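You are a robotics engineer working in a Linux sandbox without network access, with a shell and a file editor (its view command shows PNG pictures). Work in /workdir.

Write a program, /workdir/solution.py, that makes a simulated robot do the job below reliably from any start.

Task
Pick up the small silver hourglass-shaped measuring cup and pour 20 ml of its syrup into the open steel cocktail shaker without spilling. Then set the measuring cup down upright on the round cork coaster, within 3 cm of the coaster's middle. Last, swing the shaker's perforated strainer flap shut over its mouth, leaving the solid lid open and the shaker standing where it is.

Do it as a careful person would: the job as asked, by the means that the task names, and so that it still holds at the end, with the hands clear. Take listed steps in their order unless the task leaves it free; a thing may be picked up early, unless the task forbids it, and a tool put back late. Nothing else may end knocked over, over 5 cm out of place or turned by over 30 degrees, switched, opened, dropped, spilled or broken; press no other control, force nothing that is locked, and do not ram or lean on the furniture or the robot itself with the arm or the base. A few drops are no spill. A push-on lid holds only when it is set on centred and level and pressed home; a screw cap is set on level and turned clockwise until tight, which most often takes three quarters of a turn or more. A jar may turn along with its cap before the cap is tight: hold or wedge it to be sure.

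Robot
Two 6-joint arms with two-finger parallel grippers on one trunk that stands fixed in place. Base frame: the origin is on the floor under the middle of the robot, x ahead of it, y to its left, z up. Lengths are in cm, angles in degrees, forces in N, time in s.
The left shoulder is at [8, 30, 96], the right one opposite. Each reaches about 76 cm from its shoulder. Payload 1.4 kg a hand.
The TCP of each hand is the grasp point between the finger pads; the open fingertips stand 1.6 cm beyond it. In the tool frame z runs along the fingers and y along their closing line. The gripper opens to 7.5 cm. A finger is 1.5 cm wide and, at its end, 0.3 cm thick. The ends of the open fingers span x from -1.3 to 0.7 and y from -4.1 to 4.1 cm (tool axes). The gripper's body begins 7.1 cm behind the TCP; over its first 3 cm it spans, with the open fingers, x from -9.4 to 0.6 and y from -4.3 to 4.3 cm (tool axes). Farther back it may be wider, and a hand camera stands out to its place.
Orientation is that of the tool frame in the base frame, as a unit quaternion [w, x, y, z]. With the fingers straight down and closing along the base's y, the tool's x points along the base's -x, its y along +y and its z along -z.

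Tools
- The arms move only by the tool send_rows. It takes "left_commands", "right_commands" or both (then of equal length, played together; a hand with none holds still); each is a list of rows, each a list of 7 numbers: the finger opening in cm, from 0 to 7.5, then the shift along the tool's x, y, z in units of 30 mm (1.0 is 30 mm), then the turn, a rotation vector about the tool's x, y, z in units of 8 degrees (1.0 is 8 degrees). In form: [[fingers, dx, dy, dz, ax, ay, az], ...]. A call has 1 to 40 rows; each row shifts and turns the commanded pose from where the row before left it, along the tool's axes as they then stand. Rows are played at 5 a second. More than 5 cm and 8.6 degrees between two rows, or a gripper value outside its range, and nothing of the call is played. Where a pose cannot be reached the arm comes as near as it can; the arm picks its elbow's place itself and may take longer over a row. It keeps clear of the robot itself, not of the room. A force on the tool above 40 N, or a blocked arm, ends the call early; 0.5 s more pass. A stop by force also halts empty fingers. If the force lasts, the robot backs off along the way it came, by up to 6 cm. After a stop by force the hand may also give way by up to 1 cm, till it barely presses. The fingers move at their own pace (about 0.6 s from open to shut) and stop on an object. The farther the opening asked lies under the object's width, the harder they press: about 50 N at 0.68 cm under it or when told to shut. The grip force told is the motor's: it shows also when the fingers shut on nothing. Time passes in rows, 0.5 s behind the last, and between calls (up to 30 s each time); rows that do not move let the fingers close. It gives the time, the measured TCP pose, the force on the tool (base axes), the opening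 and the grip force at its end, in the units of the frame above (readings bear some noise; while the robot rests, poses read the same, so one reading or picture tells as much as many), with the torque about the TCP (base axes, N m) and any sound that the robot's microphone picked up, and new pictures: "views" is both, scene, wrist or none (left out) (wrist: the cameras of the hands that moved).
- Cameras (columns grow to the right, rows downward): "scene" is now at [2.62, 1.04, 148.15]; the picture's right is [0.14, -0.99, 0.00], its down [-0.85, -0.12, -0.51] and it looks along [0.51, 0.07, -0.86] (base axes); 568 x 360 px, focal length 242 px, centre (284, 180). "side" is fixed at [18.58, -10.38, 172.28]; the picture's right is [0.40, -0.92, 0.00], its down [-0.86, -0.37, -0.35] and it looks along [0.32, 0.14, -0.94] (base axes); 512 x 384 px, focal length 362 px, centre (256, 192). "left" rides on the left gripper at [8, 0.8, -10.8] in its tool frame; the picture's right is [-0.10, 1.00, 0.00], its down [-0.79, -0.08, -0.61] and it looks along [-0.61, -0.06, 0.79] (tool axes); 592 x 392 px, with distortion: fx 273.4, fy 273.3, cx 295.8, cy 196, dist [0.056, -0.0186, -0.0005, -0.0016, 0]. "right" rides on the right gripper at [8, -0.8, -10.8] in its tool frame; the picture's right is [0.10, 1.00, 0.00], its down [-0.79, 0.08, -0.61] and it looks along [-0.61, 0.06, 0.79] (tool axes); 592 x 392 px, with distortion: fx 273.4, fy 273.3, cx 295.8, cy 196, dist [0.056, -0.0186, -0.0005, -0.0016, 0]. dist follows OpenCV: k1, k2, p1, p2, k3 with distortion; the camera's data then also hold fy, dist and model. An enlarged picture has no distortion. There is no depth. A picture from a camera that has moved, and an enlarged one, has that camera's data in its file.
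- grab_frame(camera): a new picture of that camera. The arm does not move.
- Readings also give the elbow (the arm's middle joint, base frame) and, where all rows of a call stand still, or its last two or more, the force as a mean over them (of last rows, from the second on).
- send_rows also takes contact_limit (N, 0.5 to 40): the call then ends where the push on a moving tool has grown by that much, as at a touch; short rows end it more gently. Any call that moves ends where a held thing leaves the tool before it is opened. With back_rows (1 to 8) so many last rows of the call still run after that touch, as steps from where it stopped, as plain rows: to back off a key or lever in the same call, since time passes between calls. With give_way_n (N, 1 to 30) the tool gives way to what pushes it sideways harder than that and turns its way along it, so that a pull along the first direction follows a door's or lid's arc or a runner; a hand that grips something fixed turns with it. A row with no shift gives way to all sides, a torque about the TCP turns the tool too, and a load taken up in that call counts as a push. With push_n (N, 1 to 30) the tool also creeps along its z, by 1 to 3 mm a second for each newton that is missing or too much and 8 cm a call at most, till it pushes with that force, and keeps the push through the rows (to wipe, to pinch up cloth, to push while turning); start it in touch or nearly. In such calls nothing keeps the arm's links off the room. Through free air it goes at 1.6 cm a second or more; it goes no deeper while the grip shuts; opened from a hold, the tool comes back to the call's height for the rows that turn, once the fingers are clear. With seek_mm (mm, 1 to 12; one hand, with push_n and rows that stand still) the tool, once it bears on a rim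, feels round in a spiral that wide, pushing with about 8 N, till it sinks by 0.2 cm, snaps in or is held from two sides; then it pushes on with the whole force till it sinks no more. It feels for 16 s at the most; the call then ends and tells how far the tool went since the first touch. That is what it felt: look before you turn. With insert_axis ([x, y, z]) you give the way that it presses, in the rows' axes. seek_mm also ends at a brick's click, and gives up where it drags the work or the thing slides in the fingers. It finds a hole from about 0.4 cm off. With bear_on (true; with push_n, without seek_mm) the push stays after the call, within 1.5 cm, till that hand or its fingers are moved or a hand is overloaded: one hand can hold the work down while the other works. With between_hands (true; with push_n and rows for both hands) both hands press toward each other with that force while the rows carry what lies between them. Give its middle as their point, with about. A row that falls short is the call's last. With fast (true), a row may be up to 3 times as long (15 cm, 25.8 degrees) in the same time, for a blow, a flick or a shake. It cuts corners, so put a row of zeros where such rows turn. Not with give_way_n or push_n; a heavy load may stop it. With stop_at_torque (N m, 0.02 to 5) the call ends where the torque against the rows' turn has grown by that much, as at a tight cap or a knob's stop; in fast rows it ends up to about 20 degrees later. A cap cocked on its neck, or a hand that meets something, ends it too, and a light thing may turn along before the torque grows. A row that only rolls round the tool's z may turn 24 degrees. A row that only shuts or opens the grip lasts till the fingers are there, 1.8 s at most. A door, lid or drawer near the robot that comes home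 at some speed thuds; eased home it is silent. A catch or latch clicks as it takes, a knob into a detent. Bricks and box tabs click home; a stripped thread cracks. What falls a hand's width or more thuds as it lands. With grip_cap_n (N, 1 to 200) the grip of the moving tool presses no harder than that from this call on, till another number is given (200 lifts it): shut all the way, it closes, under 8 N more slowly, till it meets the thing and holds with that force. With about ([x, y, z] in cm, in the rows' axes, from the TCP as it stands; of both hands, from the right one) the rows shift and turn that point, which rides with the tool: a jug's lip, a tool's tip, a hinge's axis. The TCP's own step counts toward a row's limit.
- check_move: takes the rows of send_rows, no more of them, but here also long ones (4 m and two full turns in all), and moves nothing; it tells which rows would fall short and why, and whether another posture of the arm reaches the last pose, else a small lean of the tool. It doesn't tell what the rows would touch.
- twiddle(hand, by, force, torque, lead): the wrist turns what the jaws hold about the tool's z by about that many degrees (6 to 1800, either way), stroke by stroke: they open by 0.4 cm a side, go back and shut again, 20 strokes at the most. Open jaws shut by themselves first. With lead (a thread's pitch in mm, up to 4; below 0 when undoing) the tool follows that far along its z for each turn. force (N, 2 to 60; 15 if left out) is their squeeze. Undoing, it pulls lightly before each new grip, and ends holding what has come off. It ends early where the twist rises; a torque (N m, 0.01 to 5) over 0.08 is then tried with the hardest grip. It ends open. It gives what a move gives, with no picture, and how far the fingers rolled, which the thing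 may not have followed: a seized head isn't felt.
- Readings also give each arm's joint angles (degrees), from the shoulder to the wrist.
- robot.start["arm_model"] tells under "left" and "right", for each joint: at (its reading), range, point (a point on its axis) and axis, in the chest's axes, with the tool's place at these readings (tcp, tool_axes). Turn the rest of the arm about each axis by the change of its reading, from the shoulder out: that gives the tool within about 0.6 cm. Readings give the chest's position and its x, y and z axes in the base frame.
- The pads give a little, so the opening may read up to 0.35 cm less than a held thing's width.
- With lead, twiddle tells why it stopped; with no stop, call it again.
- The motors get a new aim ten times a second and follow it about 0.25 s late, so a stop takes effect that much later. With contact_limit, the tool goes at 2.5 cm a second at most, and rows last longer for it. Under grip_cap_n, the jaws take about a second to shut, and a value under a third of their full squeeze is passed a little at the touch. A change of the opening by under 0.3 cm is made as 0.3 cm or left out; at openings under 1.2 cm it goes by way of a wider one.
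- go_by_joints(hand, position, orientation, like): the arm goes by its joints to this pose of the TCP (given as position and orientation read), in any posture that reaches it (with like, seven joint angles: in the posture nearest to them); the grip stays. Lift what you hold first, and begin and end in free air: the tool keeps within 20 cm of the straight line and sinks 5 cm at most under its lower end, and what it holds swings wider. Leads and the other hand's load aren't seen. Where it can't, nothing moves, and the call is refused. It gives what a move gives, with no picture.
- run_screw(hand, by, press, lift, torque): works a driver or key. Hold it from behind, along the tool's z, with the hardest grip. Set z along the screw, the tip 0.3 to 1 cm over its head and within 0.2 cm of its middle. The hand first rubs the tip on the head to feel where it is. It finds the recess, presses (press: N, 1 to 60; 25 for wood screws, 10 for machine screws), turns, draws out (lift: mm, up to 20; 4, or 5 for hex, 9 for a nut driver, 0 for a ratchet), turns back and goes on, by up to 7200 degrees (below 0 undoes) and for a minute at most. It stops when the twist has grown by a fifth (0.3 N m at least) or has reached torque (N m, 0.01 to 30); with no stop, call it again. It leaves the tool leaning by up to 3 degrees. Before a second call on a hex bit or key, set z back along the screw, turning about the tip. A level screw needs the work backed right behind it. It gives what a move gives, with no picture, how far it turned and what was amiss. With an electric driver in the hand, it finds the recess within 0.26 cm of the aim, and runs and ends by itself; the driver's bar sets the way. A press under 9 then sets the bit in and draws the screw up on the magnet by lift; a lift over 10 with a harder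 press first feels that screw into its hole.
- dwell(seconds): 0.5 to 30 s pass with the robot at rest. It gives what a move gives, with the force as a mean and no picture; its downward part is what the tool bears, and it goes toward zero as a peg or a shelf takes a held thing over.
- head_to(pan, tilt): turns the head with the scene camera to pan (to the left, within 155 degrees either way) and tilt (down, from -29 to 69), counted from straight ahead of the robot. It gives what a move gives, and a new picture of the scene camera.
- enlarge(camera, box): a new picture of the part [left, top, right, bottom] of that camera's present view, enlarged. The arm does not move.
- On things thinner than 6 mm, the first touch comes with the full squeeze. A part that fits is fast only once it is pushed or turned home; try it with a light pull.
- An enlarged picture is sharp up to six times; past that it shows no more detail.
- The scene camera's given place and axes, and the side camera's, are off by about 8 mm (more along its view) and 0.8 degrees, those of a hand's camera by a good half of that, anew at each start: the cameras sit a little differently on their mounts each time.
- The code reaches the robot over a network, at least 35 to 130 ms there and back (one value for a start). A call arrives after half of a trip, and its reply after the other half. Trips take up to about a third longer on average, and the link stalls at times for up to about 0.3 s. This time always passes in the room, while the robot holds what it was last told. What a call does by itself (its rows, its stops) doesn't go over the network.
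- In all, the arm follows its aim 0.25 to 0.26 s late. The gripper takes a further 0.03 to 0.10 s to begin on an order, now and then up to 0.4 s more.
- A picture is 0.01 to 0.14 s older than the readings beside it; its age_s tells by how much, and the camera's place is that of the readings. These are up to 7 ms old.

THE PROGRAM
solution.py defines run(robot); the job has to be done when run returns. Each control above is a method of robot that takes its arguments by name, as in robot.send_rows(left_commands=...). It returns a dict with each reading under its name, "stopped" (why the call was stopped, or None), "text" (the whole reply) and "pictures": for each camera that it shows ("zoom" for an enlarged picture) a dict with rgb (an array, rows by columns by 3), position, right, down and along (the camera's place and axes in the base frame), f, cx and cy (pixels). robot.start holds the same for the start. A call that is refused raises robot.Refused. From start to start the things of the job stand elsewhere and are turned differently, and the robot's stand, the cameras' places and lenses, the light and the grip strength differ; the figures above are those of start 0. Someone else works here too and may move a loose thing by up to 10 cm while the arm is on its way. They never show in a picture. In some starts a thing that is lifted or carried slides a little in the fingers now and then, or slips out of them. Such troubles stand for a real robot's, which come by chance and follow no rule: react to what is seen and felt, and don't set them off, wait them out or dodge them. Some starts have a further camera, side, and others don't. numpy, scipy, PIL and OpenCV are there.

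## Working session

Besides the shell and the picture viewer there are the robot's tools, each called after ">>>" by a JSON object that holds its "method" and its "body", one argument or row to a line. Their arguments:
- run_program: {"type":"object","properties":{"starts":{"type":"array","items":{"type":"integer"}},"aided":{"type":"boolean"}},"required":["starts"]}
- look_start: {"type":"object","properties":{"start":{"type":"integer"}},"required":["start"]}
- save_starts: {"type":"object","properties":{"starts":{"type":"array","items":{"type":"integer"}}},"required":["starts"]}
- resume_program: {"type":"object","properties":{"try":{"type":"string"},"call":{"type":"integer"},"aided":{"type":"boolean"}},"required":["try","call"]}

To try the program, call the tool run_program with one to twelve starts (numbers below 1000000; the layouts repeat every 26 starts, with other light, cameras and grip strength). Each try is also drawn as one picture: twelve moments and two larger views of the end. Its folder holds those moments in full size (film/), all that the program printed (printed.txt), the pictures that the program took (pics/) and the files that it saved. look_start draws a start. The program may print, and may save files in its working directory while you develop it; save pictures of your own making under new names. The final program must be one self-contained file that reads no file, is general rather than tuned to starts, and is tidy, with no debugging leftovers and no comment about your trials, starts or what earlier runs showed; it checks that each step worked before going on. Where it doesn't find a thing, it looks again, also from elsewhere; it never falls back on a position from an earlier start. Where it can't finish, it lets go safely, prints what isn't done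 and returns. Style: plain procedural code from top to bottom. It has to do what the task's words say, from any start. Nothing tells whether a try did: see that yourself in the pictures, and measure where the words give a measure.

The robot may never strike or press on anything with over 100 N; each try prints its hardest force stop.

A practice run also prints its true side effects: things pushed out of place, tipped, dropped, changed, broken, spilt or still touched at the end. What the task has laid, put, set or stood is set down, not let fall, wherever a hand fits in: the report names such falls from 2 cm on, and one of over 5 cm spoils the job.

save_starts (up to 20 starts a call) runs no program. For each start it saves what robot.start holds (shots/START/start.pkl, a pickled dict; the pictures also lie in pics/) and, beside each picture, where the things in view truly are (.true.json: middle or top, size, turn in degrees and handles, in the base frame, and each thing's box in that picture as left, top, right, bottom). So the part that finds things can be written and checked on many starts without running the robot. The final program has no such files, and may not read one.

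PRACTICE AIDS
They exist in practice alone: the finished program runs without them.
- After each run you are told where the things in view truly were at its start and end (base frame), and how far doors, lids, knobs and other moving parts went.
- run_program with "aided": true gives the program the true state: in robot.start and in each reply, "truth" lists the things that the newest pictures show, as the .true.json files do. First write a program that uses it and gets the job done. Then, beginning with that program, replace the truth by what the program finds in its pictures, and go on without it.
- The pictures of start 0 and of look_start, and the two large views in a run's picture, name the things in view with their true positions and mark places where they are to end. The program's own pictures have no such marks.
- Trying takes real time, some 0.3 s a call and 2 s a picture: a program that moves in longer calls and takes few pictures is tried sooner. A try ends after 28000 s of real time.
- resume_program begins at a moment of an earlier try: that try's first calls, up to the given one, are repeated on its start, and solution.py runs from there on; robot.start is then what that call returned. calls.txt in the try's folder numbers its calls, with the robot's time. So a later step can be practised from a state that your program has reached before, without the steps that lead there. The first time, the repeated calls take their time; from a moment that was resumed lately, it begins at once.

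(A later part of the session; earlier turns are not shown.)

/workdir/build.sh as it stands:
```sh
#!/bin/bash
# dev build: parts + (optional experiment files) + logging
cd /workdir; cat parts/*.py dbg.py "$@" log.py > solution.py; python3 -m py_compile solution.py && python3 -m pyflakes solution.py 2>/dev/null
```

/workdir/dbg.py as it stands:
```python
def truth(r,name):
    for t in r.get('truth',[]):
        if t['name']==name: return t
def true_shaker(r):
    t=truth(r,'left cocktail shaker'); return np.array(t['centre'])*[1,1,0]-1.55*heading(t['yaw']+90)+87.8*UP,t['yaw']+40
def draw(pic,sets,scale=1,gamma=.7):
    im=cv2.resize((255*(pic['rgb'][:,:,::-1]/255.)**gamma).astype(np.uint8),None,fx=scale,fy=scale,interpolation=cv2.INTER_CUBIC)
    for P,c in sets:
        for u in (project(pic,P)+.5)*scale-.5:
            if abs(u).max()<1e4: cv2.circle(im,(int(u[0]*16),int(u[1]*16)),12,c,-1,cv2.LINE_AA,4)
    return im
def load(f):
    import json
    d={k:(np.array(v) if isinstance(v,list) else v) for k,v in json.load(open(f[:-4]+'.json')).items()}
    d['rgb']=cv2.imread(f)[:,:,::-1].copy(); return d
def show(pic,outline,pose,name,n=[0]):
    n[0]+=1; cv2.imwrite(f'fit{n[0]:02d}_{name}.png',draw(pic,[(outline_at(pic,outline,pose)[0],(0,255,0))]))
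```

>>> {"method": "run_program", "body": {
  "starts": [443378,208053,157068,515220,371366,546633,271737,827463,973352,366488,347332,282073]
}}

```text
start 443378: the program ran to its end; ended at 458 s after 402 calls; force stops 0; side effects: none; picture: runs/054_start443378/film.png
truly, at the start (base frame, cm): jigger middle [35.4, 2.0, 76.4], turned 130.0 degrees; left cocktail shaker middle [65.8, 10.9, 79.9], turned 162.0 degrees; coaster middle [60.0, -13.6, 72.3], turned -119.0 degrees; left cocktail shaker strainer middle [61.8, 10.6, 92.5], turned to 102.0 degrees (shut 0.0, open 104.0); shot glass middle [56.5, 21.7, 75.0], turned 45.0 degrees; glasswasher start button middle [47.4, -26.2, 64.1], slid to -0.0 (shut 0.0, open 0.2); glasswasher program dial middle [28.3, -8.4, 64.7], turned to 0.0 degrees (shut 0.0, open 240.0); left cocktail shaker lid middle [69.3, 7.5, 91.9], turned to 102.1 degrees (shut 0.0, open 104.0)
truly, at the end (base frame, cm): jigger middle [61.0, -13.4, 77.0], turned 130.0 degrees; left cocktail shaker middle [65.7, 10.9, 79.9], turned 162.0 degrees; coaster middle [60.1, -13.6, 72.3], turned -119.0 degrees; left cocktail shaker strainer middle [66.7, 12.6, 87.5], turned to -0.0 degrees (shut 0.0, open 104.0); shot glass middle [56.5, 21.7, 75.0], turned 45.0 degrees; glasswasher start button middle [47.4, -26.2, 64.1], slid to -0.0 (shut 0.0, open 0.2); glasswasher program dial middle [28.3, -8.4, 64.7], turned to 0.0 degrees (shut 0.0, open 240.0)
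truly, parts that move: left cocktail shaker strainer turns from 0 (shut) to 104 (open) degrees: 102 at the start, -0 to 102.3 on the way, -0 at the end; glasswasher start button slides from 0 (shut) to 2 (open) mm: -0 at the start, -0 to -0 on the way, -0 at the end; glasswasher program dial turns from 0 (shut) to 240 (open) degrees: 0 at the start, 0 to 0 on the way, 0 at the end; left cocktail shaker lid turns from 0 (shut) to 104 (open) degrees: 102.1 at the start, 102.1 to 103.9 on the way, 103.9 at the end; glasswasher door turns from 0 (shut) to 88 (open) degrees: -0 at the start, -0 to -0 on the way, -0 at the end; machine isolator switch turns from 0 (shut) to 90 (open) degrees: 90 at the start, 90 to 90 on the way, 90 at the end
Poured 20.5 ml of 24.8 ml.
Done.

start 208053: the program ran to its end; ended at 266 s after 231 calls; force stops 0; side effects: spilled 15 ml or g; something was spilt; picture: runs/054_start208053/film.png
truly, at the start (base frame, cm): jigger middle [35.4, 13.3, 76.4], turned 33.0 degrees; left cocktail shaker middle [73.3, 1.4, 79.9], turned -121.0 degrees; coaster middle [51.7, -6.6, 72.3], turned 110.0 degrees; left cocktail shaker strainer middle [72.7, -2.6, 92.5], turned to 102.0 degrees (shut 0.0, open 104.0); shot glass middle [55.9, 22.3, 75.0], turned 45.0 degrees; glasswasher start button middle [47.4, -26.2, 64.1], slid to -0.0 (shut 0.0, open 0.2); glasswasher program dial middle [28.3, -8.4, 64.7], turned to 0.0 degrees (shut 0.0, open 240.0)
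truly, at the end (base frame, cm): jigger middle [52.4, -6.3, 77.0], turned 46.0 degrees; left cocktail shaker middle [73.3, 1.4, 79.9], turned -121.0 degrees; coaster middle [51.7, -6.6, 72.3], turned 110.0 degrees; left cocktail shaker strainer middle [71.8, 2.7, 87.5], turned to -0.0 degrees (shut 0.0, open 104.0); glasswasher start button middle [47.4, -26.2, 64.1], slid to -0.0 (shut 0.0, open 0.2); shot glass middle [55.9, 22.3, 75.0], turned 45.0 degrees; glasswasher program dial middle [28.3, -8.4, 64.7], turned to 0.0 degrees (shut 0.0, open 240.0)
truly, parts that move: left cocktail shaker strainer turns from 0 (shut) to 104 (open) degrees: 102 at the start, -0 to 102.2 on the way, -0 at the end; glasswasher start button slides from 0 (shut) to 2 (open) mm: -0 at the start, -0 to -0 on the way, -0 at the end; glasswasher program dial turns from 0 (shut) to 240 (open) degrees: 0 at the start, 0 to 0 on the way, 0 at the end; glasswasher door turns from 0 (shut) to 88 (open) degrees: -0 at the start, -0 to -0 on the way, -0 at the end; left cocktail shaker lid turns from 0 (shut) to 104 (open) degrees: 102.1 at the start, 102.1 to 103.4 on the way, 103.4 at the end; machine isolator switch turns from 0 (shut) to 90 (open) degrees: 90 at the start, 90 to 90 on the way, 90 at the end
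Trouble: the left arm didn't get through: it fell short
Trouble: the left arm didn't get through: it fell short
Trouble: the left arm didn't get through: it fell short
Trouble: the left arm didn't get through: it fell short
Poured 20.6 ml of 25.1 ml.
Done.

start 157068: the program ran to its end; ended at 336 s after 280 calls; force stops 0; side effects: none; picture: runs/054_start157068/film.png
truly, at the start (base frame, cm): jigger middle [33.4, -5.1, 76.4], turned 42.0 degrees; left cocktail shaker middle [65.0, -4.3, 79.9], turned 174.0 degrees; coaster middle [45.1, 2.0, 72.3], turned -18.0 degrees; left cocktail shaker strainer middle [61.1, -5.5, 92.5], turned to 102.0 degrees (shut 0.0, open 104.0); shot glass middle [53.1, 25.1, 75.0], turned 45.0 degrees; glasswasher start button middle [50.9, -29.7, 64.1], slid to -0.0 (shut 0.0, open 0.2); glasswasher program dial middle [31.9, -12.0, 64.7], turned to 0.0 degrees (shut 0.0, open 240.0); left cocktail shaker lid middle [69.2, -6.9, 91.9], turned to 102.1 degrees (shut 0.0, open 104.0)
truly, at the end (base frame, cm): jigger middle [48.5, -6.3, 77.0], turned 31.0 degrees; left cocktail shaker middle [65.0, -4.3, 79.9], turned 175.0 degrees; coaster middle [47.9, -6.7, 72.3], turned -17.0 degrees; left cocktail shaker strainer middle [65.5, -2.4, 87.5], turned to -0.0 degrees (shut 0.0, open 104.0); shot glass middle [53.1, 25.1, 75.0], turned 45.0 degrees; glasswasher start button middle [50.9, -29.7, 64.1], slid to -0.0 (shut 0.0, open 0.2); glasswasher program dial middle [31.9, -12.0, 64.7], turned to 0.0 degrees (shut 0.0, open 240.0); glasswasher power button middle [25.4, -4.3, 64.1], slid to -0.0 (shut 0.0, open 0.2)
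truly, parts that move: left cocktail shaker strainer turns from 0 (shut) to 104 (open) degrees: 102 at the start, -0 to 102.1 on the way, -0 at the end; glasswasher start button slides from 0 (shut) to 2 (open) mm: -0 at the start, -0 to -0 on the way, -0 at the end; glasswasher program dial turns from 0 (shut) to 240 (open) degrees: 0 at the start, 0 to 0 on the way, 0 at the end; left cocktail shaker lid turns from 0 (shut) to 104 (open) degrees: 102.1 at the start, 102.1 to 103.2 on the way, 103.2 at the end; glasswasher door turns from 0 (shut) to 88 (open) degrees: -0 at the start, -0 to -0 on the way, -0 at the end; glasswasher power button slides from 0 (shut) to 2 (open) mm: -0 at the start, -0 to -0 on the way, -0 at the end; machine isolator switch turns from 0 (shut) to 90 (open) degrees: 90 at the start, 90 to 90 on the way, 90 at the end
Poured 21.8 ml of 24.8 ml.
Done.

start 515220: the program ran to its end; ended at 323 s after 274 calls; force stops 0; side effects: none; picture: runs/054_start515220/film.png
truly, at the start (base frame, cm): jigger middle [46.3, 3.0, 76.4], turned -164.0 degrees; left cocktail shaker middle [65.3, 7.3, 79.9], turned -169.0 degrees; coaster middle [56.1, -9.6, 72.3], turned -107.0 degrees; left cocktail shaker strainer middle [61.9, 5.1, 92.5], turned to 102.0 degrees (shut 0.0, open 104.0); shot glass middle [50.6, 27.6, 75.0], turned 45.0 degrees; glasswasher start button middle [47.4, -26.2, 64.1], slid to -0.0 (shut 0.0, open 0.2); glasswasher program dial middle [28.3, -8.4, 64.7], turned to 0.0 degrees (shut 0.0, open 240.0); left cocktail shaker lid middle [70.0, 6.0, 91.9], turned to 102.1 degrees (shut 0.0, open 104.0)
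truly, at the end (base frame, cm): jigger middle [56.8, -8.8, 77.0], turned -174.0 degrees; left cocktail shaker middle [65.3, 7.3, 79.9], turned -170.0 degrees; coaster middle [56.2, -9.6, 72.3], turned -107.0 degrees; left cocktail shaker strainer middle [65.3, 9.3, 87.5], turned to -0.0 degrees (shut 0.0, open 104.0); shot glass middle [50.6, 27.6, 75.0], turned 45.0 degrees; glasswasher start button middle [47.4, -26.2, 64.1], slid to -0.0 (shut 0.0, open 0.2); glasswasher program dial middle [28.3, -8.4, 64.7], turned to 0.0 degrees (shut 0.0, open 240.0)
truly, parts that move: left cocktail shaker strainer turns from 0 (shut) to 104 (open) degrees: 102 at the start, -0 to 102.1 on the way, -0 at the end; glasswasher start button slides from 0 (shut) to 2 (open) mm: -0 at the start, -0 to -0 on the way, -0 at the end; glasswasher program dial turns from 0 (shut) to 240 (open) degrees: 0 at the start, 0 to 0 on the way, 0 at the end; left cocktail shaker lid turns from 0 (shut) to 104 (open) degrees: 102.1 at the start, 102.1 to 102.9 on the way, 102.9 at the end; glasswasher door turns from 0 (shut) to 88 (open) degrees: -0 at the start, -0 to -0 on the way, -0 at the end; machine isolator switch turns from 0 (shut) to 90 (open) degrees: 90 at the start, 90 to 90 on the way, 90 at the end
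Poured 19.0 ml of 25.0 ml.
Done.

start 371366: the program ran to its end; ended at 279 s after 244 calls; force stops 0; side effects: none; picture: runs/054_start371366/film.png
truly, at the start (base frame, cm): jigger middle [35.1, 5.2, 76.4], turned -62.0 degrees; left cocktail shaker middle [70.6, 6.9, 79.9], turned 1.0 degrees; coaster middle [56.3, -13.7, 72.3], turned 112.0 degrees; left cocktail shaker strainer middle [74.3, 8.5, 92.5], turned to 102.0 degrees (shut 0.0, open 104.0); glasswasher start button middle [50.9, -29.7, 64.1], slid to -0.0 (shut 0.0, open 0.2); shot glass middle [64.6, 29.3, 75.0], turned 45.0 degrees; glasswasher program dial middle [31.9, -12.0, 64.7], turned to 0.0 degrees (shut 0.0, open 240.0); left cocktail shaker lid middle [66.1, 8.9, 91.9], turned to 102.1 degrees (shut 0.0, open 104.0)
truly, at the end (base frame, cm): jigger middle [57.0, -13.8, 77.0], turned -33.0 degrees; left cocktail shaker middle [70.6, 6.9, 79.9], turned 1.0 degrees; coaster middle [56.3, -13.7, 72.3], turned 112.0 degrees; left cocktail shaker strainer middle [70.2, 5.0, 87.5], turned to 0.2 degrees (shut 0.0, open 104.0); glasswasher start button middle [50.9, -29.7, 64.1], slid to -0.0 (shut 0.0, open 0.2); glasswasher program dial middle [31.9, -12.0, 64.7], turned to 0.0 degrees (shut 0.0, open 240.0); shot glass middle [64.6, 29.3, 75.0], turned 45.0 degrees; glasswasher power button middle [25.4, -4.3, 64.1], slid to -0.0 (shut 0.0, open 0.2); left cocktail shaker lid middle [66.1, 9.0, 91.8], turned to 103.2 degrees (shut 0.0, open 104.0)
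truly, parts that move: left cocktail shaker strainer turns from 0 (shut) to 104 (open) degrees: 102 at the start, 0.2 to 102.1 on the way, 0.2 at the end; glasswasher start button slides from 0 (shut) to 2 (open) mm: -0 at the start, -0 to -0 on the way, -0 at the end; glasswasher program dial turns from 0 (shut) to 240 (open) degrees: 0 at the start, 0 to 0 on the way, 0 at the end; left cocktail shaker lid turns from 0 (shut) to 104 (open) degrees: 102.1 at the start, 102.1 to 103.2 on the way, 103.2 at the end; glasswasher door turns from 0 (shut) to 88 (open) degrees: -0 at the start, -0 to -0 on the way, -0 at the end; machine isolator switch turns from 0 (shut) to 90 (open) degrees: 90 at the start, 90 to 90 on the way, 90 at the end; glasswasher power button slides from 0 (shut) to 2 (open) mm: -0 at the start, -0 to -0 on the way, -0 at the end
Poured 20.8 ml of 24.7 ml.
Done.

start 546633: the program ran to its end; ended at 363 s after 303 calls; force stops 0; side effects: none; picture: runs/054_start546633/film.png
truly, at the start (base frame, cm): jigger middle [42.1, -4.7, 76.4], turned -66.0 degrees; left cocktail shaker middle [62.6, 8.1, 79.9], turned 163.0 degrees; coaster middle [62.7, -11.0, 72.3], turned -109.0 degrees; left cocktail shaker strainer middle [58.6, 7.7, 92.5], turned to 102.0 degrees (shut 0.0, open 104.0); shot glass middle [57.0, 21.2, 75.0], turned 45.0 degrees; glasswasher start button middle [47.4, -26.2, 64.1], slid to -0.0 (shut 0.0, open 0.2); glasswasher program dial middle [28.3, -8.4, 64.7], turned to 0.0 degrees (shut 0.0, open 240.0); left cocktail shaker lid middle [66.2, 4.8, 91.9], turned to 102.1 degrees (shut 0.0, open 104.0)
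truly, at the end (base frame, cm): jigger middle [63.4, -10.7, 77.0], turned -73.0 degrees; left cocktail shaker middle [62.6, 8.1, 79.9], turned 164.0 degrees; coaster middle [62.7, -11.0, 72.3], turned -109.0 degrees; left cocktail shaker strainer middle [63.5, 9.9, 87.5], turned to -0.0 degrees (shut 0.0, open 104.0); shot glass middle [57.0, 21.2, 75.0], turned 45.0 degrees; glasswasher start button middle [47.4, -26.2, 64.1], slid to -0.0 (shut 0.0, open 0.2); glasswasher program dial middle [28.3, -8.4, 64.7], turned to 0.0 degrees (shut 0.0, open 240.0)
truly, parts that move: left cocktail shaker strainer turns from 0 (shut) to 104 (open) degrees: 102 at the start, -0 to 102.1 on the way, -0 at the end; glasswasher start button slides from 0 (shut) to 2 (open) mm: -0 at the start, -0 to -0 on the way, -0 at the end; glasswasher program dial turns from 0 (shut) to 240 (open) degrees: 0 at the start, 0 to 0 on the way, 0 at the end; left cocktail shaker lid turns from 0 (shut) to 104 (open) degrees: 102.1 at the start, 102.1 to 102.9 on the way, 102.9 at the end; glasswasher door turns from 0 (shut) to 88 (open) degrees: -0 at the start, -0 to -0 on the way, -0 at the end; machine isolator switch turns from 0 (shut) to 90 (open) degrees: 90 at the start, 90 to 90 on the way, 90 at the end
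Poured 19.8 ml of 24.9 ml.
Done.

start 271737: the program ran to its end; ended at 322 s after 289 calls; force stops 0; side effects: none; picture: runs/054_start271737/film.png
truly, at the start (base frame, cm): jigger middle [46.3, 1.6, 76.4], turned -121.0 degrees; left cocktail shaker middle [66.8, 9.8, 79.9], turned 42.0 degrees; coaster middle [67.3, -7.9, 72.3], turned -127.0 degrees; left cocktail shaker strainer middle [68.5, 13.4, 92.5], turned to 102.0 degrees (shut 0.0, open 104.0); shot glass middle [61.8, 26.4, 75.0], turned 45.0 degrees; glasswasher start button middle [50.9, -29.7, 64.1], slid to -0.0 (shut 0.0, open 0.2); glasswasher program dial middle [31.9, -12.0, 64.7], turned to 0.0 degrees (shut 0.0, open 240.0); left cocktail shaker lid middle [62.1, 8.4, 91.9], turned to 102.1 degrees (shut 0.0, open 104.0)
truly, at the end (base frame, cm): jigger middle [67.9, -7.9, 77.0], turned -125.0 degrees; left cocktail shaker middle [66.9, 9.8, 79.9], turned 40.0 degrees; coaster middle [67.3, -7.9, 72.3], turned -127.0 degrees; left cocktail shaker strainer middle [67.9, 8.0, 87.5], turned to -0.0 degrees (shut 0.0, open 104.0); shot glass middle [61.8, 26.4, 75.0], turned 45.0 degrees; glasswasher start button middle [50.9, -29.7, 64.1], slid to -0.0 (shut 0.0, open 0.2); glasswasher program dial middle [31.9, -12.0, 64.7], turned to 0.0 degrees (shut 0.0, open 240.0); left cocktail shaker lid middle [62.0, 8.5, 91.8], turned to 103.9 degrees (shut 0.0, open 104.0); glasswasher power button middle [25.4, -4.3, 64.1], slid to -0.0 (shut 0.0, open 0.2)
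truly, parts that move: left cocktail shaker strainer turns from 0 (shut) to 104 (open) degrees: 102 at the start, -0 to 102.1 on the way, -0 at the end; glasswasher start button slides from 0 (shut) to 2 (open) mm: -0 at the start, -0 to -0 on the way, -0 at the end; glasswasher program dial turns from 0 (shut) to 240 (open) degrees: 0 at the start, 0 to 0 on the way, 0 at the end; left cocktail shaker lid turns from 0 (shut) to 104 (open) degrees: 102.1 at the start, 102.1 to 103.9 on the way, 103.9 at the end; glasswasher power button slides from 0 (shut) to 2 (open) mm: -0 at the start, -0 to -0 on the way, -0 at the end; glasswasher door turns from 0 (shut) to 88 (open) degrees: -0 at the start, -0 to -0 on the way, -0 at the end; machine isolator switch turns from 0 (shut) to 90 (open) degrees: 90 at the start, 90 to 90 on the way, 90 at the end
Poured 20.6 ml of 25.1 ml.
Done.

start 827463: the program ran to its end; ended at 363 s after 299 calls; force stops 0; side effects: none; picture: runs/054_start827463/film.png
truly, at the start (base frame, cm): jigger middle [41.2, 11.0, 76.4], turned -128.0 degrees; left cocktail shaker middle [69.0, 3.0, 79.9], turned 19.0 degrees; coaster middle [42.1, -2.1, 72.3], turned 147.0 degrees; left cocktail shaker strainer middle [72.0, 5.7, 92.5], turned to 102.0 degrees (shut 0.0, open 104.0); shot glass middle [53.7, 25.4, 75.0], turned 45.0 degrees; glasswasher start button middle [50.9, -22.6, 64.1], slid to -0.0 (shut 0.0, open 0.2); glasswasher program dial middle [31.9, -4.9, 64.7], turned to 0.0 degrees (shut 0.0, open 240.0); left cocktail shaker lid middle [64.1, 3.5, 91.9], turned to 102.1 degrees (shut 0.0, open 104.0)
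truly, at the end (base frame, cm): jigger middle [42.4, -1.5, 77.0], turned -130.0 degrees; left cocktail shaker middle [69.1, 2.9, 79.9], turned 17.0 degrees; coaster middle [42.2, -2.1, 72.3], turned 147.0 degrees; left cocktail shaker strainer middle [69.3, 0.9, 87.5], turned to 0.4 degrees (shut 0.0, open 104.0); shot glass middle [53.7, 25.4, 75.0], turned 45.0 degrees; glasswasher start button middle [50.9, -22.6, 64.1], slid to -0.0 (shut 0.0, open 0.2); glasswasher program dial middle [31.9, -4.9, 64.7], turned to 0.0 degrees (shut 0.0, open 240.0)
truly, parts that move: left cocktail shaker strainer turns from 0 (shut) to 104 (open) degrees: 102 at the start, 0.4 to 104 on the way, 0.4 at the end; glasswasher start button slides from 0 (shut) to 2 (open) mm: -0 at the start, -0 to -0 on the way, -0 at the end; glasswasher program dial turns from 0 (shut) to 240 (open) degrees: 0 at the start, 0 to 0 on the way, 0 at the end; left cocktail shaker lid turns from 0 (shut) to 104 (open) degrees: 102.1 at the start, 102.1 to 104 on the way, 103.9 at the end; glasswasher door turns from 0 (shut) to 88 (open) degrees: -0 at the start, -0 to -0 on the way, -0 at the end; glasswasher power button slides from 0 (shut) to 2 (open) mm: -0 at the start, -0 to -0 on the way, -0 at the end; machine isolator switch turns from 0 (shut) to 90 (open) degrees: 90 at the start, 90 to 90 on the way, 90 at the end
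Trouble: the left arm didn't get through: it fell short
Poured 19.7 ml of 24.9 ml.
Done.

start 973352: the program ran to its end; ended at 380 s after 325 calls; force stops 0; side effects: none; picture: runs/054_start973352/film.png
truly, at the start (base frame, cm): jigger middle [37.1, 3.9, 76.4], turned 82.0 degrees; left cocktail shaker middle [75.1, 13.4, 79.9], turned -2.0 degrees; coaster middle [64.1, 3.7, 72.3], turned 26.0 degrees; left cocktail shaker strainer middle [78.8, 14.8, 92.5], turned to 102.0 degrees (shut 0.0, open 104.0); shot glass middle [58.8, 30.5, 75.0], turned 45.0 degrees; glasswasher start button middle [50.9, -22.6, 64.1], slid to -0.0 (shut 0.0, open 0.2); left cocktail shaker lid middle [70.7, 15.7, 91.9], turned to 102.1 degrees (shut 0.0, open 104.0); glasswasher program dial middle [31.9, -4.9, 64.7], turned to 0.0 degrees (shut 0.0, open 240.0)
truly, at the end (base frame, cm): jigger middle [64.6, 3.1, 77.0], turned 80.0 degrees; left cocktail shaker middle [75.1, 13.4, 79.9], turned -2.0 degrees; coaster middle [64.1, 3.7, 72.3], turned 26.0 degrees; left cocktail shaker strainer middle [74.6, 11.5, 87.5], turned to -0.0 degrees (shut 0.0, open 104.0); shot glass middle [58.8, 30.5, 75.0], turned 45.0 degrees; glasswasher start button middle [50.9, -22.6, 64.1], slid to -0.0 (shut 0.0, open 0.2)
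truly, parts that move: left cocktail shaker strainer turns from 0 (shut) to 104 (open) degrees: 102 at the start, -0 to 102.1 on the way, -0 at the end; glasswasher start button slides from 0 (shut) to 2 (open) mm: -0 at the start, -0 to -0 on the way, -0 at the end; left cocktail shaker lid turns from 0 (shut) to 104 (open) degrees: 102.1 at the start, 102.1 to 103.4 on the way, 103.4 at the end; glasswasher program dial turns from 0 (shut) to 240 (open) degrees: 0 at the start, 0 to 0 on the way, 0 at the end; glasswasher door turns from 0 (shut) to 88 (open) degrees: -0 at the start, -0 to -0 on the way, -0 at the end; glasswasher power button slides from 0 (shut) to 2 (open) mm: -0 at the start, -0 to -0 on the way, -0 at the end; machine isolator switch turns from 0 (shut) to 90 (open) degrees: 90 at the start, 90 to 90 on the way, 90 at the end
Trouble: the cup slides in the fingers
Poured 20.7 ml of 24.6 ml.
Done.

start 366488: the program ran to its end; ended at 318 s after 248 calls; force stops 0; side effects: none; picture: runs/054_start366488/film.png
truly, at the start (base frame, cm): jigger middle [27.9, 3.5, 76.4], turned 124.0 degrees; left cocktail shaker middle [46.5, -4.7, 79.9], turned -112.0 degrees; coaster middle [57.4, -17.0, 72.3], turned -79.0 degrees; left cocktail shaker strainer middle [46.5, -8.7, 92.5], turned to 102.0 degrees (shut 0.0, open 104.0); shot glass middle [47.5, 19.2, 75.0], turned 45.0 degrees; glasswasher start button middle [47.4, -26.2, 64.1], slid to -0.0 (shut 0.0, open 0.2); left cocktail shaker lid middle [50.1, -1.3, 91.9], turned to 102.1 degrees (shut 0.0, open 104.0); glasswasher program dial middle [28.3, -8.4, 64.7], turned to 0.0 degrees (shut 0.0, open 240.0)
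truly, at the end (base frame, cm): jigger middle [58.0, -16.7, 77.0], turned -169.0 degrees; left cocktail shaker middle [46.5, -4.7, 79.9], turned -111.0 degrees; coaster middle [57.4, -17.0, 72.3], turned -79.0 degrees; left cocktail shaker strainer middle [44.8, -3.6, 87.5], turned to -0.0 degrees (shut 0.0, open 104.0); shot glass middle [47.5, 19.2, 75.0], turned 45.0 degrees; glasswasher start button middle [47.4, -26.2, 64.1], slid to -0.0 (shut 0.0, open 0.2); left cocktail shaker lid middle [50.1, -1.3, 91.8], turned to 103.1 degrees (shut 0.0, open 104.0); glasswasher program dial middle [28.3, -8.4, 64.7], turned to 0.0 degrees (shut 0.0, open 240.0)
truly, parts that move: left cocktail shaker strainer turns from 0 (shut) to 104 (open) degrees: 102 at the start, -0 to 102.1 on the way, -0 at the end; glasswasher start button slides from 0 (shut) to 2 (open) mm: -0 at the start, -0 to -0 on the way, -0 at the end; left cocktail shaker lid turns from 0 (shut) to 104 (open) degrees: 102.1 at the start, 102.1 to 103.1 on the way, 103.1 at the end; glasswasher program dial turns from 0 (shut) to 240 (open) degrees: 0 at the start, 0 to 0 on the way, 0 at the end; glasswasher door turns from 0 (shut) to 88 (open) degrees: -0 at the start, -0 to -0 on the way, -0 at the end; machine isolator switch turns from 0 (shut) to 90 (open) degrees: 90 at the start, 90 to 90 on the way, 90 at the end
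Poured 19.2 ml of 24.5 ml.
Done.

start 347332: the program ran to its end; ended at 303 s after 259 calls; force stops 0; side effects: none; picture: runs/054_start347332/film.png
truly, at the start (base frame, cm): jigger middle [40.4, -2.5, 76.4], turned 171.0 degrees; left cocktail shaker middle [71.6, -4.1, 79.9], turned -101.0 degrees; coaster middle [59.3, -17.2, 72.3], turned 89.0 degrees; left cocktail shaker strainer middle [72.4, -8.0, 92.5], turned to 102.0 degrees (shut 0.0, open 104.0); glasswasher program dial middle [28.3, -22.6, 64.7], turned to 0.0 degrees (shut 0.0, open 240.0); glasswasher start button middle [47.4, -40.3, 64.1], slid to -0.0 (shut 0.0, open 0.2); shot glass middle [59.0, 5.1, 75.0], turned 45.0 degrees
truly, at the end (base frame, cm): jigger middle [60.2, -17.1, 77.0], turned -119.0 degrees; left cocktail shaker middle [71.6, -4.1, 79.9], turned -101.0 degrees; coaster middle [59.3, -17.2, 72.3], turned 89.0 degrees; left cocktail shaker strainer middle [69.8, -3.3, 87.5], turned to -0.0 degrees (shut 0.0, open 104.0); glasswasher program dial middle [28.3, -22.6, 64.7], turned to 0.0 degrees (shut 0.0, open 240.0)
truly, parts that move: left cocktail shaker strainer turns from 0 (shut) to 104 (open) degrees: 102 at the start, -0 to 102 on the way, -0 at the end; glasswasher program dial turns from 0 (shut) to 240 (open) degrees: 0 at the start, 0 to 0 on the way, 0 at the end; glasswasher start button slides from 0 (shut) to 2 (open) mm: -0 at the start, -0 to -0 on the way, -0 at the end; left cocktail shaker lid turns from 0 (shut) to 104 (open) degrees: 102.1 at the start, 102.1 to 102.7 on the way, 102.7 at the end; glasswasher door turns from 0 (shut) to 88 (open) degrees: -0 at the start, -0 to -0 on the way, -0 at the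 end; machine isolator switch turns from 0 (shut) to 90 (open) degrees: 90 at the start, 90 to 90 on the way, 90 at the end
Poured 19.6 ml of 25.3 ml.
Done.

start 282073: the program ran to its end; ended at 268 s after 233 calls; force stops 0; side effects: none; picture: runs/054_start282073/film.png
truly, at the start (base frame, cm): jigger middle [49.3, 24.4, 76.4], turned 117.0 degrees; left cocktail shaker middle [57.4, 13.5, 79.9], turned -175.0 degrees; coaster middle [63.4, -7.2, 72.3], turned -94.0 degrees; left cocktail shaker strainer middle [53.8, 11.7, 92.5], turned to 102.0 degrees (shut 0.0, open 104.0); shot glass middle [60.2, 31.9, 75.0], turned 45.0 degrees; glasswasher start button middle [47.4, -26.2, 64.1], slid to -0.0 (shut 0.0, open 0.2); left cocktail shaker lid middle [62.0, 11.8, 91.9], turned to 102.1 degrees (shut 0.0, open 104.0); glasswasher program dial middle [28.3, -8.4, 64.7], turned to 0.0 degrees (shut 0.0, open 240.0)
truly, at the end (base frame, cm): jigger middle [64.0, -7.0, 77.0], turned 128.0 degrees; left cocktail shaker middle [57.4, 13.5, 79.9], turned -175.0 degrees; coaster middle [63.4, -7.2, 72.3], turned -94.0 degrees; left cocktail shaker strainer middle [57.7, 15.5, 87.5], turned to -0.0 degrees (shut 0.0, open 104.0); shot glass middle [60.2, 31.9, 75.0], turned 45.0 degrees; glasswasher start button middle [47.4, -26.2, 64.1], slid to -0.0 (shut 0.0, open 0.2); left cocktail shaker lid middle [62.1, 11.7, 91.8], turned to 103.6 degrees (shut 0.0, open 104.0); glasswasher program dial middle [28.3, -8.4, 64.7], turned to 0.0 degrees (shut 0.0, open 240.0)
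truly, parts that move: left cocktail shaker strainer turns from 0 (shut) to 104 (open) degrees: 102 at the start, -0 to 102.2 on the way, -0 at the end; glasswasher start button slides from 0 (shut) to 2 (open) mm: -0 at the start, -0 to -0 on the way, -0 at the end; left cocktail shaker lid turns from 0 (shut) to 104 (open) degrees: 102.1 at the start, 102.1 to 103.6 on the way, 103.6 at the end; glasswasher program dial turns from 0 (shut) to 240 (open) degrees: 0 at the start, 0 to 0 on the way, 0 at the end; machine isolator switch turns from 0 (shut) to 90 (open) degrees: 90 at the start, 90 to 90 on the way, 90 at the end; glasswasher door turns from 0 (shut) to 88 (open) degrees: -0 at the start, -0 to -0 on the way, -0 at the end
Poured 19.3 ml of 25.3 ml.
Done.
```

```bash
cd /workdir; ls runs/054_start208053 runs/054_start208053/film; cat runs/054_start208053/calls.txt | awk '{printf "%s:%s:%s ", $1,$2,substr($4,1,4)} NR%12==0{print ""}' | head -14; ls runs/054_start208053/pics | wc -l
```

```text
runs/054_start208053:
calls.txt
film
film.png
pics
printed.txt
solution.py

runs/054_start208053/film:
00_0s.png
01_9s.png
02_31s.png
03_54s.png
04_70s.png
05_87s.png
06_118s.png
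07_140s.png
08_170s.png
09_200s.png
10_235s.png
11_266s.png
1:3.5:send 2:6.5:send 3:7.6:head 4:9.3:head 5:9.4:enla 6:9.5:enla 7:9.8:enla 8:10.4:enla 9:10.7:enla 10:11.0:enla 11:11.1:enla 12:11.6:enla 
13:12.0:enla 14:12.2:enla 15:12.7:enla 16:13.1:enla 17:13.3:enla 18:13.5:enla 19:13.7:enla 20:13.9:enla 21:17.8:send 22:17.9:enla 23:18.0:enla 24:18.6:enla 
25:18.9:enla 26:19.1:enla 27:19.3:enla 28:23.5:send 29:23.6:enla 30:25.8:send 31:25.9:enla 32:27.8:send 33:31.0:send 34:32.8:send 35:33.8:send 36:33.9:enla 
37:40.6:send 38:40.7:enla 39:41.2:enla 40:41.3:enla 41:41.9:enla 42:42.1:enla 43:42.2:enla 44:42.4:enla 45:48.4:send 46:48.5:enla 47:51.2:send 48:51.3:enla 
49:51.8:enla 50:52.0:enla 51:52.5:enla 52:53.8:send 53:58.0:send 54:58.1:enla 55:58.5:enla 56:58.7:enla 57:59.2:enla 58:60.4:send 59:64.6:send 60:64.7:enla 
61:65.3:enla 62:65.5:enla 63:66.0:enla 64:67.9:send 65:70.3:send 66:70.4:enla 67:70.9:enla 68:71.1:enla 69:71.6:enla 70:73.0:send 71:74.0:send 72:75.1:send 
73:76.1:send 74:77.1:send 75:78.3:send 76:79.6:send 77:80.7:send 78:81.7:send 79:82.9:send 80:87.5:send 81:87.6:enla 82:89.2:send 83:90.8:dwel 84:92.2:send 
85:93.8:dwel 86:95.7:send 87:97.2:dwel 88:98.7:send 89:100.2:dwel 90:103.9:send 91:104.0:enla 92:104.2:enla 93:104.7:enla 94:105.0:enla 95:112.4:send 96:113.2:go_b 
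97:114.0:send 98:114.1:enla 99:117.6:enla 100:117.8:enla 101:118.4:enla 102:118.6:enla 103:118.8:enla 104:121.0:send 105:122.0:send 106:123.0:send 107:124.0:send 108:125.0:send 
109:126.0:send 110:127.1:send 111:128.1:send 112:129.1:send 113:130.1:send 114:131.1:send 115:132.1:send 116:133.1:send 117:134.1:send 118:135.1:send 119:136.7:send 120:140.1:send 
121:143.8:send 122:143.9:enla 123:144.1:enla 124:144.6:enla 125:145.0:enla 126:145.2:enla 127:145.4:enla 128:145.6:enla 129:145.7:enla 130:151.7:send 131:151.8:enla 132:151.9:enla 
133:152.5:enla 134:152.6:enla 135:153.0:enla 136:153.1:enla 137:153.4:enla 138:153.5:enla 139:157.3:send 140:158.3:send 141:158.4:enla 142:160.5:send 143:161.6:send 144:161.7:enla 
145:163.8:send 146:167.1:send 147:168.9:send 148:170.3:send 149:170.4:enla 150:173.0:send 151:173.1:enla 152:173.4:enla 153:173.6:enla 154:174.2:enla 155:174.3:enla 156:174.5:enla 
157:176.8:send 158:176.8:enla 159:179.4:send 160:179.5:enla 161:181.8:send 162:181.9:enla 163:182.4:enla 164:182.5:enla 165:183.1:enla 166:183.2:enla 167:183.4:enla 168:185.5:send 
242
```

View /workdir/runs/054_start208053/film.png

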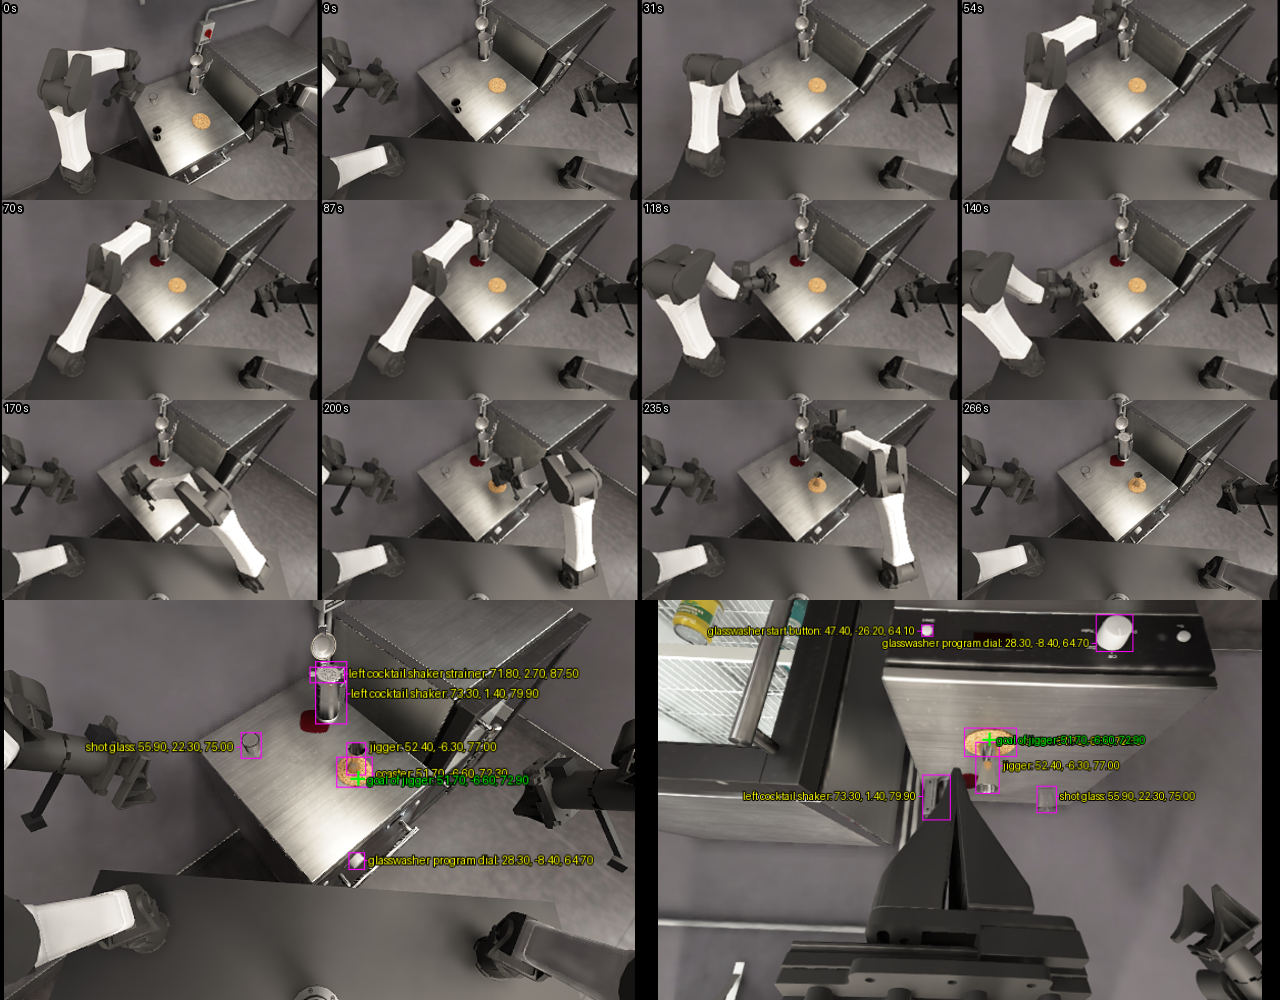

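```bash
cd /workdir && ./build.sh && ls runs/054_start208053/pics | grep png | sed -n '20,52p' | tr '\n' ' '
```

```text
(no output)
```

>>> {"method": "run_program", "body": {
  "starts": [208053,827463]
}}

```text
start 208053: the program ran to its end; ended at 322 s after 281 calls; force stops 0; side effects: none; picture: runs/055_start208053/film.png
truly, at the start (base frame, cm): jigger middle [35.4, 13.3, 76.4], turned 33.0 degrees; left cocktail shaker middle [73.3, 1.4, 79.9], turned -121.0 degrees; coaster middle [51.7, -6.6, 72.3], turned 110.0 degrees; left cocktail shaker strainer middle [72.7, -2.6, 92.5], turned to 102.0 degrees (shut 0.0, open 104.0); shot glass middle [55.9, 22.3, 75.0], turned 45.0 degrees; glasswasher start button middle [47.4, -26.2, 64.1], slid to -0.0 (shut 0.0, open 0.2); glasswasher program dial middle [28.3, -8.4, 64.7], turned to 0.0 degrees (shut 0.0, open 240.0)
truly, at the end (base frame, cm): jigger middle [52.5, -6.3, 77.0], turned 46.0 degrees; left cocktail shaker middle [73.3, 1.4, 79.9], turned -121.0 degrees; coaster middle [51.7, -6.6, 72.3], turned 110.0 degrees; left cocktail shaker strainer middle [71.8, 2.7, 87.5], turned to -0.0 degrees (shut 0.0, open 104.0); glasswasher start button middle [47.4, -26.2, 64.1], slid to -0.0 (shut 0.0, open 0.2); shot glass middle [55.9, 22.3, 75.0], turned 45.0 degrees; glasswasher program dial middle [28.3, -8.4, 64.7], turned to 0.0 degrees (shut 0.0, open 240.0)
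truly, parts that move: left cocktail shaker strainer turns from 0 (shut) to 104 (open) degrees: 102 at the start, -0 to 102.1 on the way, -0 at the end; glasswasher start button slides from 0 (shut) to 2 (open) mm: -0 at the start, -0 to -0 on the way, -0 at the end; glasswasher program dial turns from 0 (shut) to 240 (open) degrees: 0 at the start, 0 to 0 on the way, 0 at the end; glasswasher door turns from 0 (shut) to 88 (open) degrees: -0 at the start, -0 to -0 on the way, -0 at the end; left cocktail shaker lid turns from 0 (shut) to 104 (open) degrees: 102.1 at the start, 102.1 to 102.9 on the way, 102.9 at the end; machine isolator switch turns from 0 (shut) to 90 (open) degrees: 90 at the start, 90 to 90 on the way, 90 at the end
Trouble: the shaker is out of reach
Poured 20.3 ml of 25.2 ml.
Done.
real 965 s

start 827463: the program ran to its end; ended at 330 s after 279 calls; force stops 0; side effects: none; picture: runs/055_start827463/film.png
truly, at the start (base frame, cm): jigger middle [41.2, 11.0, 76.4], turned -128.0 degrees; left cocktail shaker middle [69.0, 3.0, 79.9], turned 19.0 degrees; coaster middle [42.1, -2.1, 72.3], turned 147.0 degrees; left cocktail shaker strainer middle [72.0, 5.7, 92.5], turned to 102.0 degrees (shut 0.0, open 104.0); shot glass middle [53.7, 25.4, 75.0], turned 45.0 degrees; glasswasher start button middle [50.9, -22.6, 64.1], slid to -0.0 (shut 0.0, open 0.2); glasswasher program dial middle [31.9, -4.9, 64.7], turned to 0.0 degrees (shut 0.0, open 240.0); left cocktail shaker lid middle [64.1, 3.5, 91.9], turned to 102.1 degrees (shut 0.0, open 104.0)
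truly, at the end (base frame, cm): jigger middle [42.6, -1.5, 77.0], turned -123.0 degrees; left cocktail shaker middle [69.0, 3.0, 79.9], turned 19.0 degrees; coaster middle [42.2, -2.1, 72.3], turned 147.0 degrees; left cocktail shaker strainer middle [69.2, 1.0, 87.5], turned to -0.0 degrees (shut 0.0, open 104.0); shot glass middle [53.7, 25.4, 75.0], turned 45.0 degrees; glasswasher start button middle [50.9, -22.6, 64.1], slid to -0.0 (shut 0.0, open 0.2); glasswasher program dial middle [31.9, -4.9, 64.7], turned to 0.0 degrees (shut 0.0, open 240.0)
truly, parts that move: left cocktail shaker strainer turns from 0 (shut) to 104 (open) degrees: 102 at the start, -0 to 102.1 on the way, -0 at the end; glasswasher start button slides from 0 (shut) to 2 (open) mm: -0 at the start, -0 to -0 on the way, -0 at the end; glasswasher program dial turns from 0 (shut) to 240 (open) degrees: 0 at the start, 0 to 0 on the way, 0 at the end; left cocktail shaker lid turns from 0 (shut) to 104 (open) degrees: 102.1 at the start, 102.1 to 104 on the way, 104 at the end; glasswasher door turns from 0 (shut) to 88 (open) degrees: -0 at the start, -0 to -0 on the way, -0 at the end; glasswasher power button slides from 0 (shut) to 2 (open) mm: -0 at the start, -0 to -0 on the way, -0 at the end; machine isolator switch turns from 0 (shut) to 90 (open) degrees: 90 at the start, 90 to 90 on the way, 90 at the end
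Poured 20.5 ml of 24.8 ml.
Done.
real 903 s
```

```bash
cd /workdir && f=runs/055_start208053/log.txt; a=$(grep -n " edge " $f | sed -n 1p | cut -d: -f1); grep -v "survey\|stream\|rows\|level\|grip" $f | head -40 | cut -c1-150; b=$(grep -n " pour " $f | tail -1 | cut -d: -f1); sed -n "$b,$((b+70))p" $f | grep " rows " | head -18 | sed 's/ F \[.*ff [0-9.]*//' | cut -c1-190
```

```text
6 calibrate2 left [ 5.56 -3.88 -1.61] [0.92 1.1  0.66] 0.57 lean [3.79 5.6 ] #1
6 calibrate2 right [-0.25  2.1  -2.35] [1.71 1.13 0.31] 0.56 lean [-2.1  -0.29] #2
6 content 25.18 {}
6 waist left 0.64 -70
6 route 0.85 3 [34.53 21.73 79.3 ] z[ 0.3  -0.82 -0.48]
18 sight cup [-2.12 -1.49 -0.25] 0.59 lean [ 1.12 -3.45] #6
24 sight cup [0.07 0.02 0.67] 0.65 lean [ 0.16 -0.87] #7
26 sight cup [-0.16  0.15  0.43] 0.59 lean [ 0.58 -1.32] #8
36 route 0.61 3 [64.06 19.43 89.93] z[ 0.92 -0.12 -0.38]
42 sight shaker [ 0.33 -1.89  2.25] 0.58 lean [-3.8   3.47] #11
42 pour -0.32 [-23.86 -90.     1.    15.    14.    13.    12.    13.    12.    12.  ]
42 TROUBLE the shaker is out of reach
42 edge 1.83 [43.3  16.35 75.09] -50
42 route 0.50 3 [44.29 15.13 84.13] z[ 0.59 -0.7  -0.4 ]
75 pressed [ 1.56  1.2   0.96  0.64  0.35 -0.01 -0.22 -0.53 -0.78 -1.08 -1.4  -1.68 -1.84 -1.82 -1.81 -1.84]
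81 route 0.79 3 [30. 35. 96.] z[ 0.44 -0.37 -0.82]
85 content 25.00 {'full': np.float64(25.181210357753777)}
85 waist left 0.32 -50
85 route 0.85 3 [40.95 23.79 79.3 ] z[ 0.56 -0.67 -0.48]
91 sight cup [-1.72 -2.06  0.58] 0.59 lean [-1.11  0.95] #16
97 sight cup [-0.04  0.07  0.45] 0.56 lean [-1.68  0.01] #17
99 sight cup [-0.39  0.05  0.17] 0.53 lean [-0.87 -0.38] #18
108 route 0.64 4 [ 57.81 -12.16  86.76] z[ 0.92 -0.21 -0.33]
115 sight shaker [-0.97 -0.59  0.08] 0.58 lean [-2.92  5.19] #21
115 pour 0.44 [ -3.78 -90.     1.    14.    13.    12.    11.    11.    10.     9.  ]
115 route 0.78 3 [69.3   3.34 96.33] z[ 0.96 -0.09 -0.27]
126 sight shaker [ 1.27 -1.28  1.05] 0.58 lean [-3.75  5.12] #24
129 tilt 18.00 17.93
133 sight shaker [ 0.02 -0.34 -0.12] 0.70 lean [-4.21  4.25] #26
136 tilt 40 39.54
140 sight shaker [-0.08 -0.08 -0.05] 0.68 lean [-4.42  4.58] #28
143 tilt 61.04 60.74
145 sight shaker [-0.12  0.06  0.  ] 0.67 lean [-4.34  4.52] #30
149 tilt 67.54 67.69
155 tilt 69.04 68.63
160 edge 2.62 [45.62 17.85 74.17] -50
160 route 0.99 3 [46.34 16.92 83.5 ] z[ 0.61 -0.72 -0.31]
185 pressed [ 1.79  1.45  1.    0.81  0.54  0.22 -0.03 -0.35 -0.58 -0.81 -0.84 -0.79]
192 route 0.79 3 [30. 35. 96.] z[ 0.44 -0.37 -0.82]
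195 content 4.87 {'full': np.float64(25.181210357753777), 'aim': np.float64(5.181210357753777)}
123 rows l 18 [68.9  3.2 96.3] lag [-0.4 -0.1 -0.1] lead [0. 0. 0.] q [ 25.  54.   0.  62.  -2. 108.  12.] 
126 rows l 8 [70.7  5.1 96. ] lag [-0.3 -0.  -0.2] lead [0. 0. 0.] q [ 25.  59.   0.  51.   3. 113.  -4.] 
129 rows l 5 [71.8  4.2 97.2] lag [-0.2  0.3 -0. ] lead [0. 0. 0.] q [ 26.  64.   0.  40.   8. 114.  -4.] 
133 rows l 18 [72.5  5.8 97.1] lag [-0.1  0.1 -0.1] lead [0. 0. 0.] q [ 27.  70.   0.  33.   8. 122. -25.] 
136 rows l 3 [72.7  5.4 96.9] lag [-0.1  0.2 -0.3] lead [0. 0. 0.] q [ 27.  72.   0.  30.   9. 122. -26.] 
140 rows l 18 [72.8  6.9 98.5] lag [ 0.   0.1 -0.2] lead [0. 0. 0.] q [ 28.  75.   0.  27.   3. 128. -49.] 
143 rows l 2 [72.8  6.8 98.5] lag [ 0.1  0.1 -0.1] lead [0. 0. 0.] q [ 28.  75.   0.  28.   3. 128. -50.] 
145 rows l 9 [72.7  6.9 98.8] lag [ 0.1  0.1 -0. ] lead [0. 0. 0.] q [ 28.  76.   0.  28.  -1. 130. -58.] 
148 rows l 2 [72.7  7.  98.1] lag [ 0.1  0.1 -0.7] lead [0. 0. 0.] q [ 28.  75.   0.  30.  -2. 130. -58.] 
149 rows l 3 [72.7  7.  98.6] lag [ 0.1  0.1 -0.8] lead [-0.1 -0.   0.6] q [ 28.  76.   0.  29.  -2. 130. -58.] 
150 rows l 3 [72.6  7.  98.9] lag [ 0.1  0.2 -0.6] lead [-0.1 -0.   0.6] q [ 28.  75.   0.  30.  -4. 130. -60.] 
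155 rows l 20 [72.6  7.  98.8] lag [ 0.1  0.1 -0.6] lead [-0.1 -0.   0.6] q [ 28.  75.   0.  30.  -4. 130. -60.] 
160 rows l 21 [70.2  1.7 96.2] lag [-0.2 -0.1 -1.6] lead [-0.1 -0.   0.6] q [ 26.  60.   0.  51.   2. 110.  10.] 
170 rows l 31 [46.3 17.  83.6] lag [-0.   0.1  0.1] lead [0. 0. 0.] q [  1.  30.   0. 139. -48.  44. -19.] 
173 rows l 8 [46.  17.  78.3] lag [-0.4  0.  -0. ] lead [0. 0. 0.] q [  1.  45.   0. 138. -64.  43. -18.] 
174 rows l 2 [46.5 16.9 78.3] lag [-0.3  0.  -0. ] lead [ 0.3 -0.   0. ] q [  1.  46.   0. 138. -64.  43. -18.] 
175 rows l 2 [46.5 16.9 78. ] lag [-0.3  0.  -0.1] lead [ 0.3 -0.   0. ] q [  1.  47.   0. 137. -66.  43. -18.] 
176 rows l 2 [46.4 17.  77.5] lag [-0.4  0.1 -0.2] lead [ 0.3 -0.   0. ] q [  1.  48.   0. 137. -66.  43. -18.] 
```

```bash
cd /workdir && ls runs/054_start208053/pics | sed -n '40,100p' | grep json | tr '\n' ' '; grep -h "reach" runs/05[125]_*/log.txt | sed 's/.*out of reach, approached as far as the arm can://' | cut -c1-230 | sed 's/[0-9]\+/N/g' | sort | uniq -c | sort -rn | head; grep -c "reach" runs/05[125]_*/log.txt | grep -v ":0"
```

```text
020_zoom.json 021_zoom.json 024_zoom.json 025_zoom.json 026_zoom.json 027_zoom.json 028_zoom.json 029_zoom.json 032_zoom.json 034_zoom.json 040_zoom.json 043_zoom.json 044_zoom.json 045_zoom.json 046_zoom.json 047_zoom.json 048_zoom.json 049_zoom.json 052_zoom.json 054_zoom.json 055_zoom.json 056_zoom.json 057_zoom.json 061_zoom.json 062_zoom.json 063_zoom.json 064_zoom.json 069_zoom.json 070_zoom.json 071_zoom.json       3  row N (row N: the arm is stretched; short by N.N cm and N.N degrees)
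      1 N TROUBLE the shaker is out of reach
runs/051_start470919/log.txt:3
runs/055_start208053/log.txt:1
```

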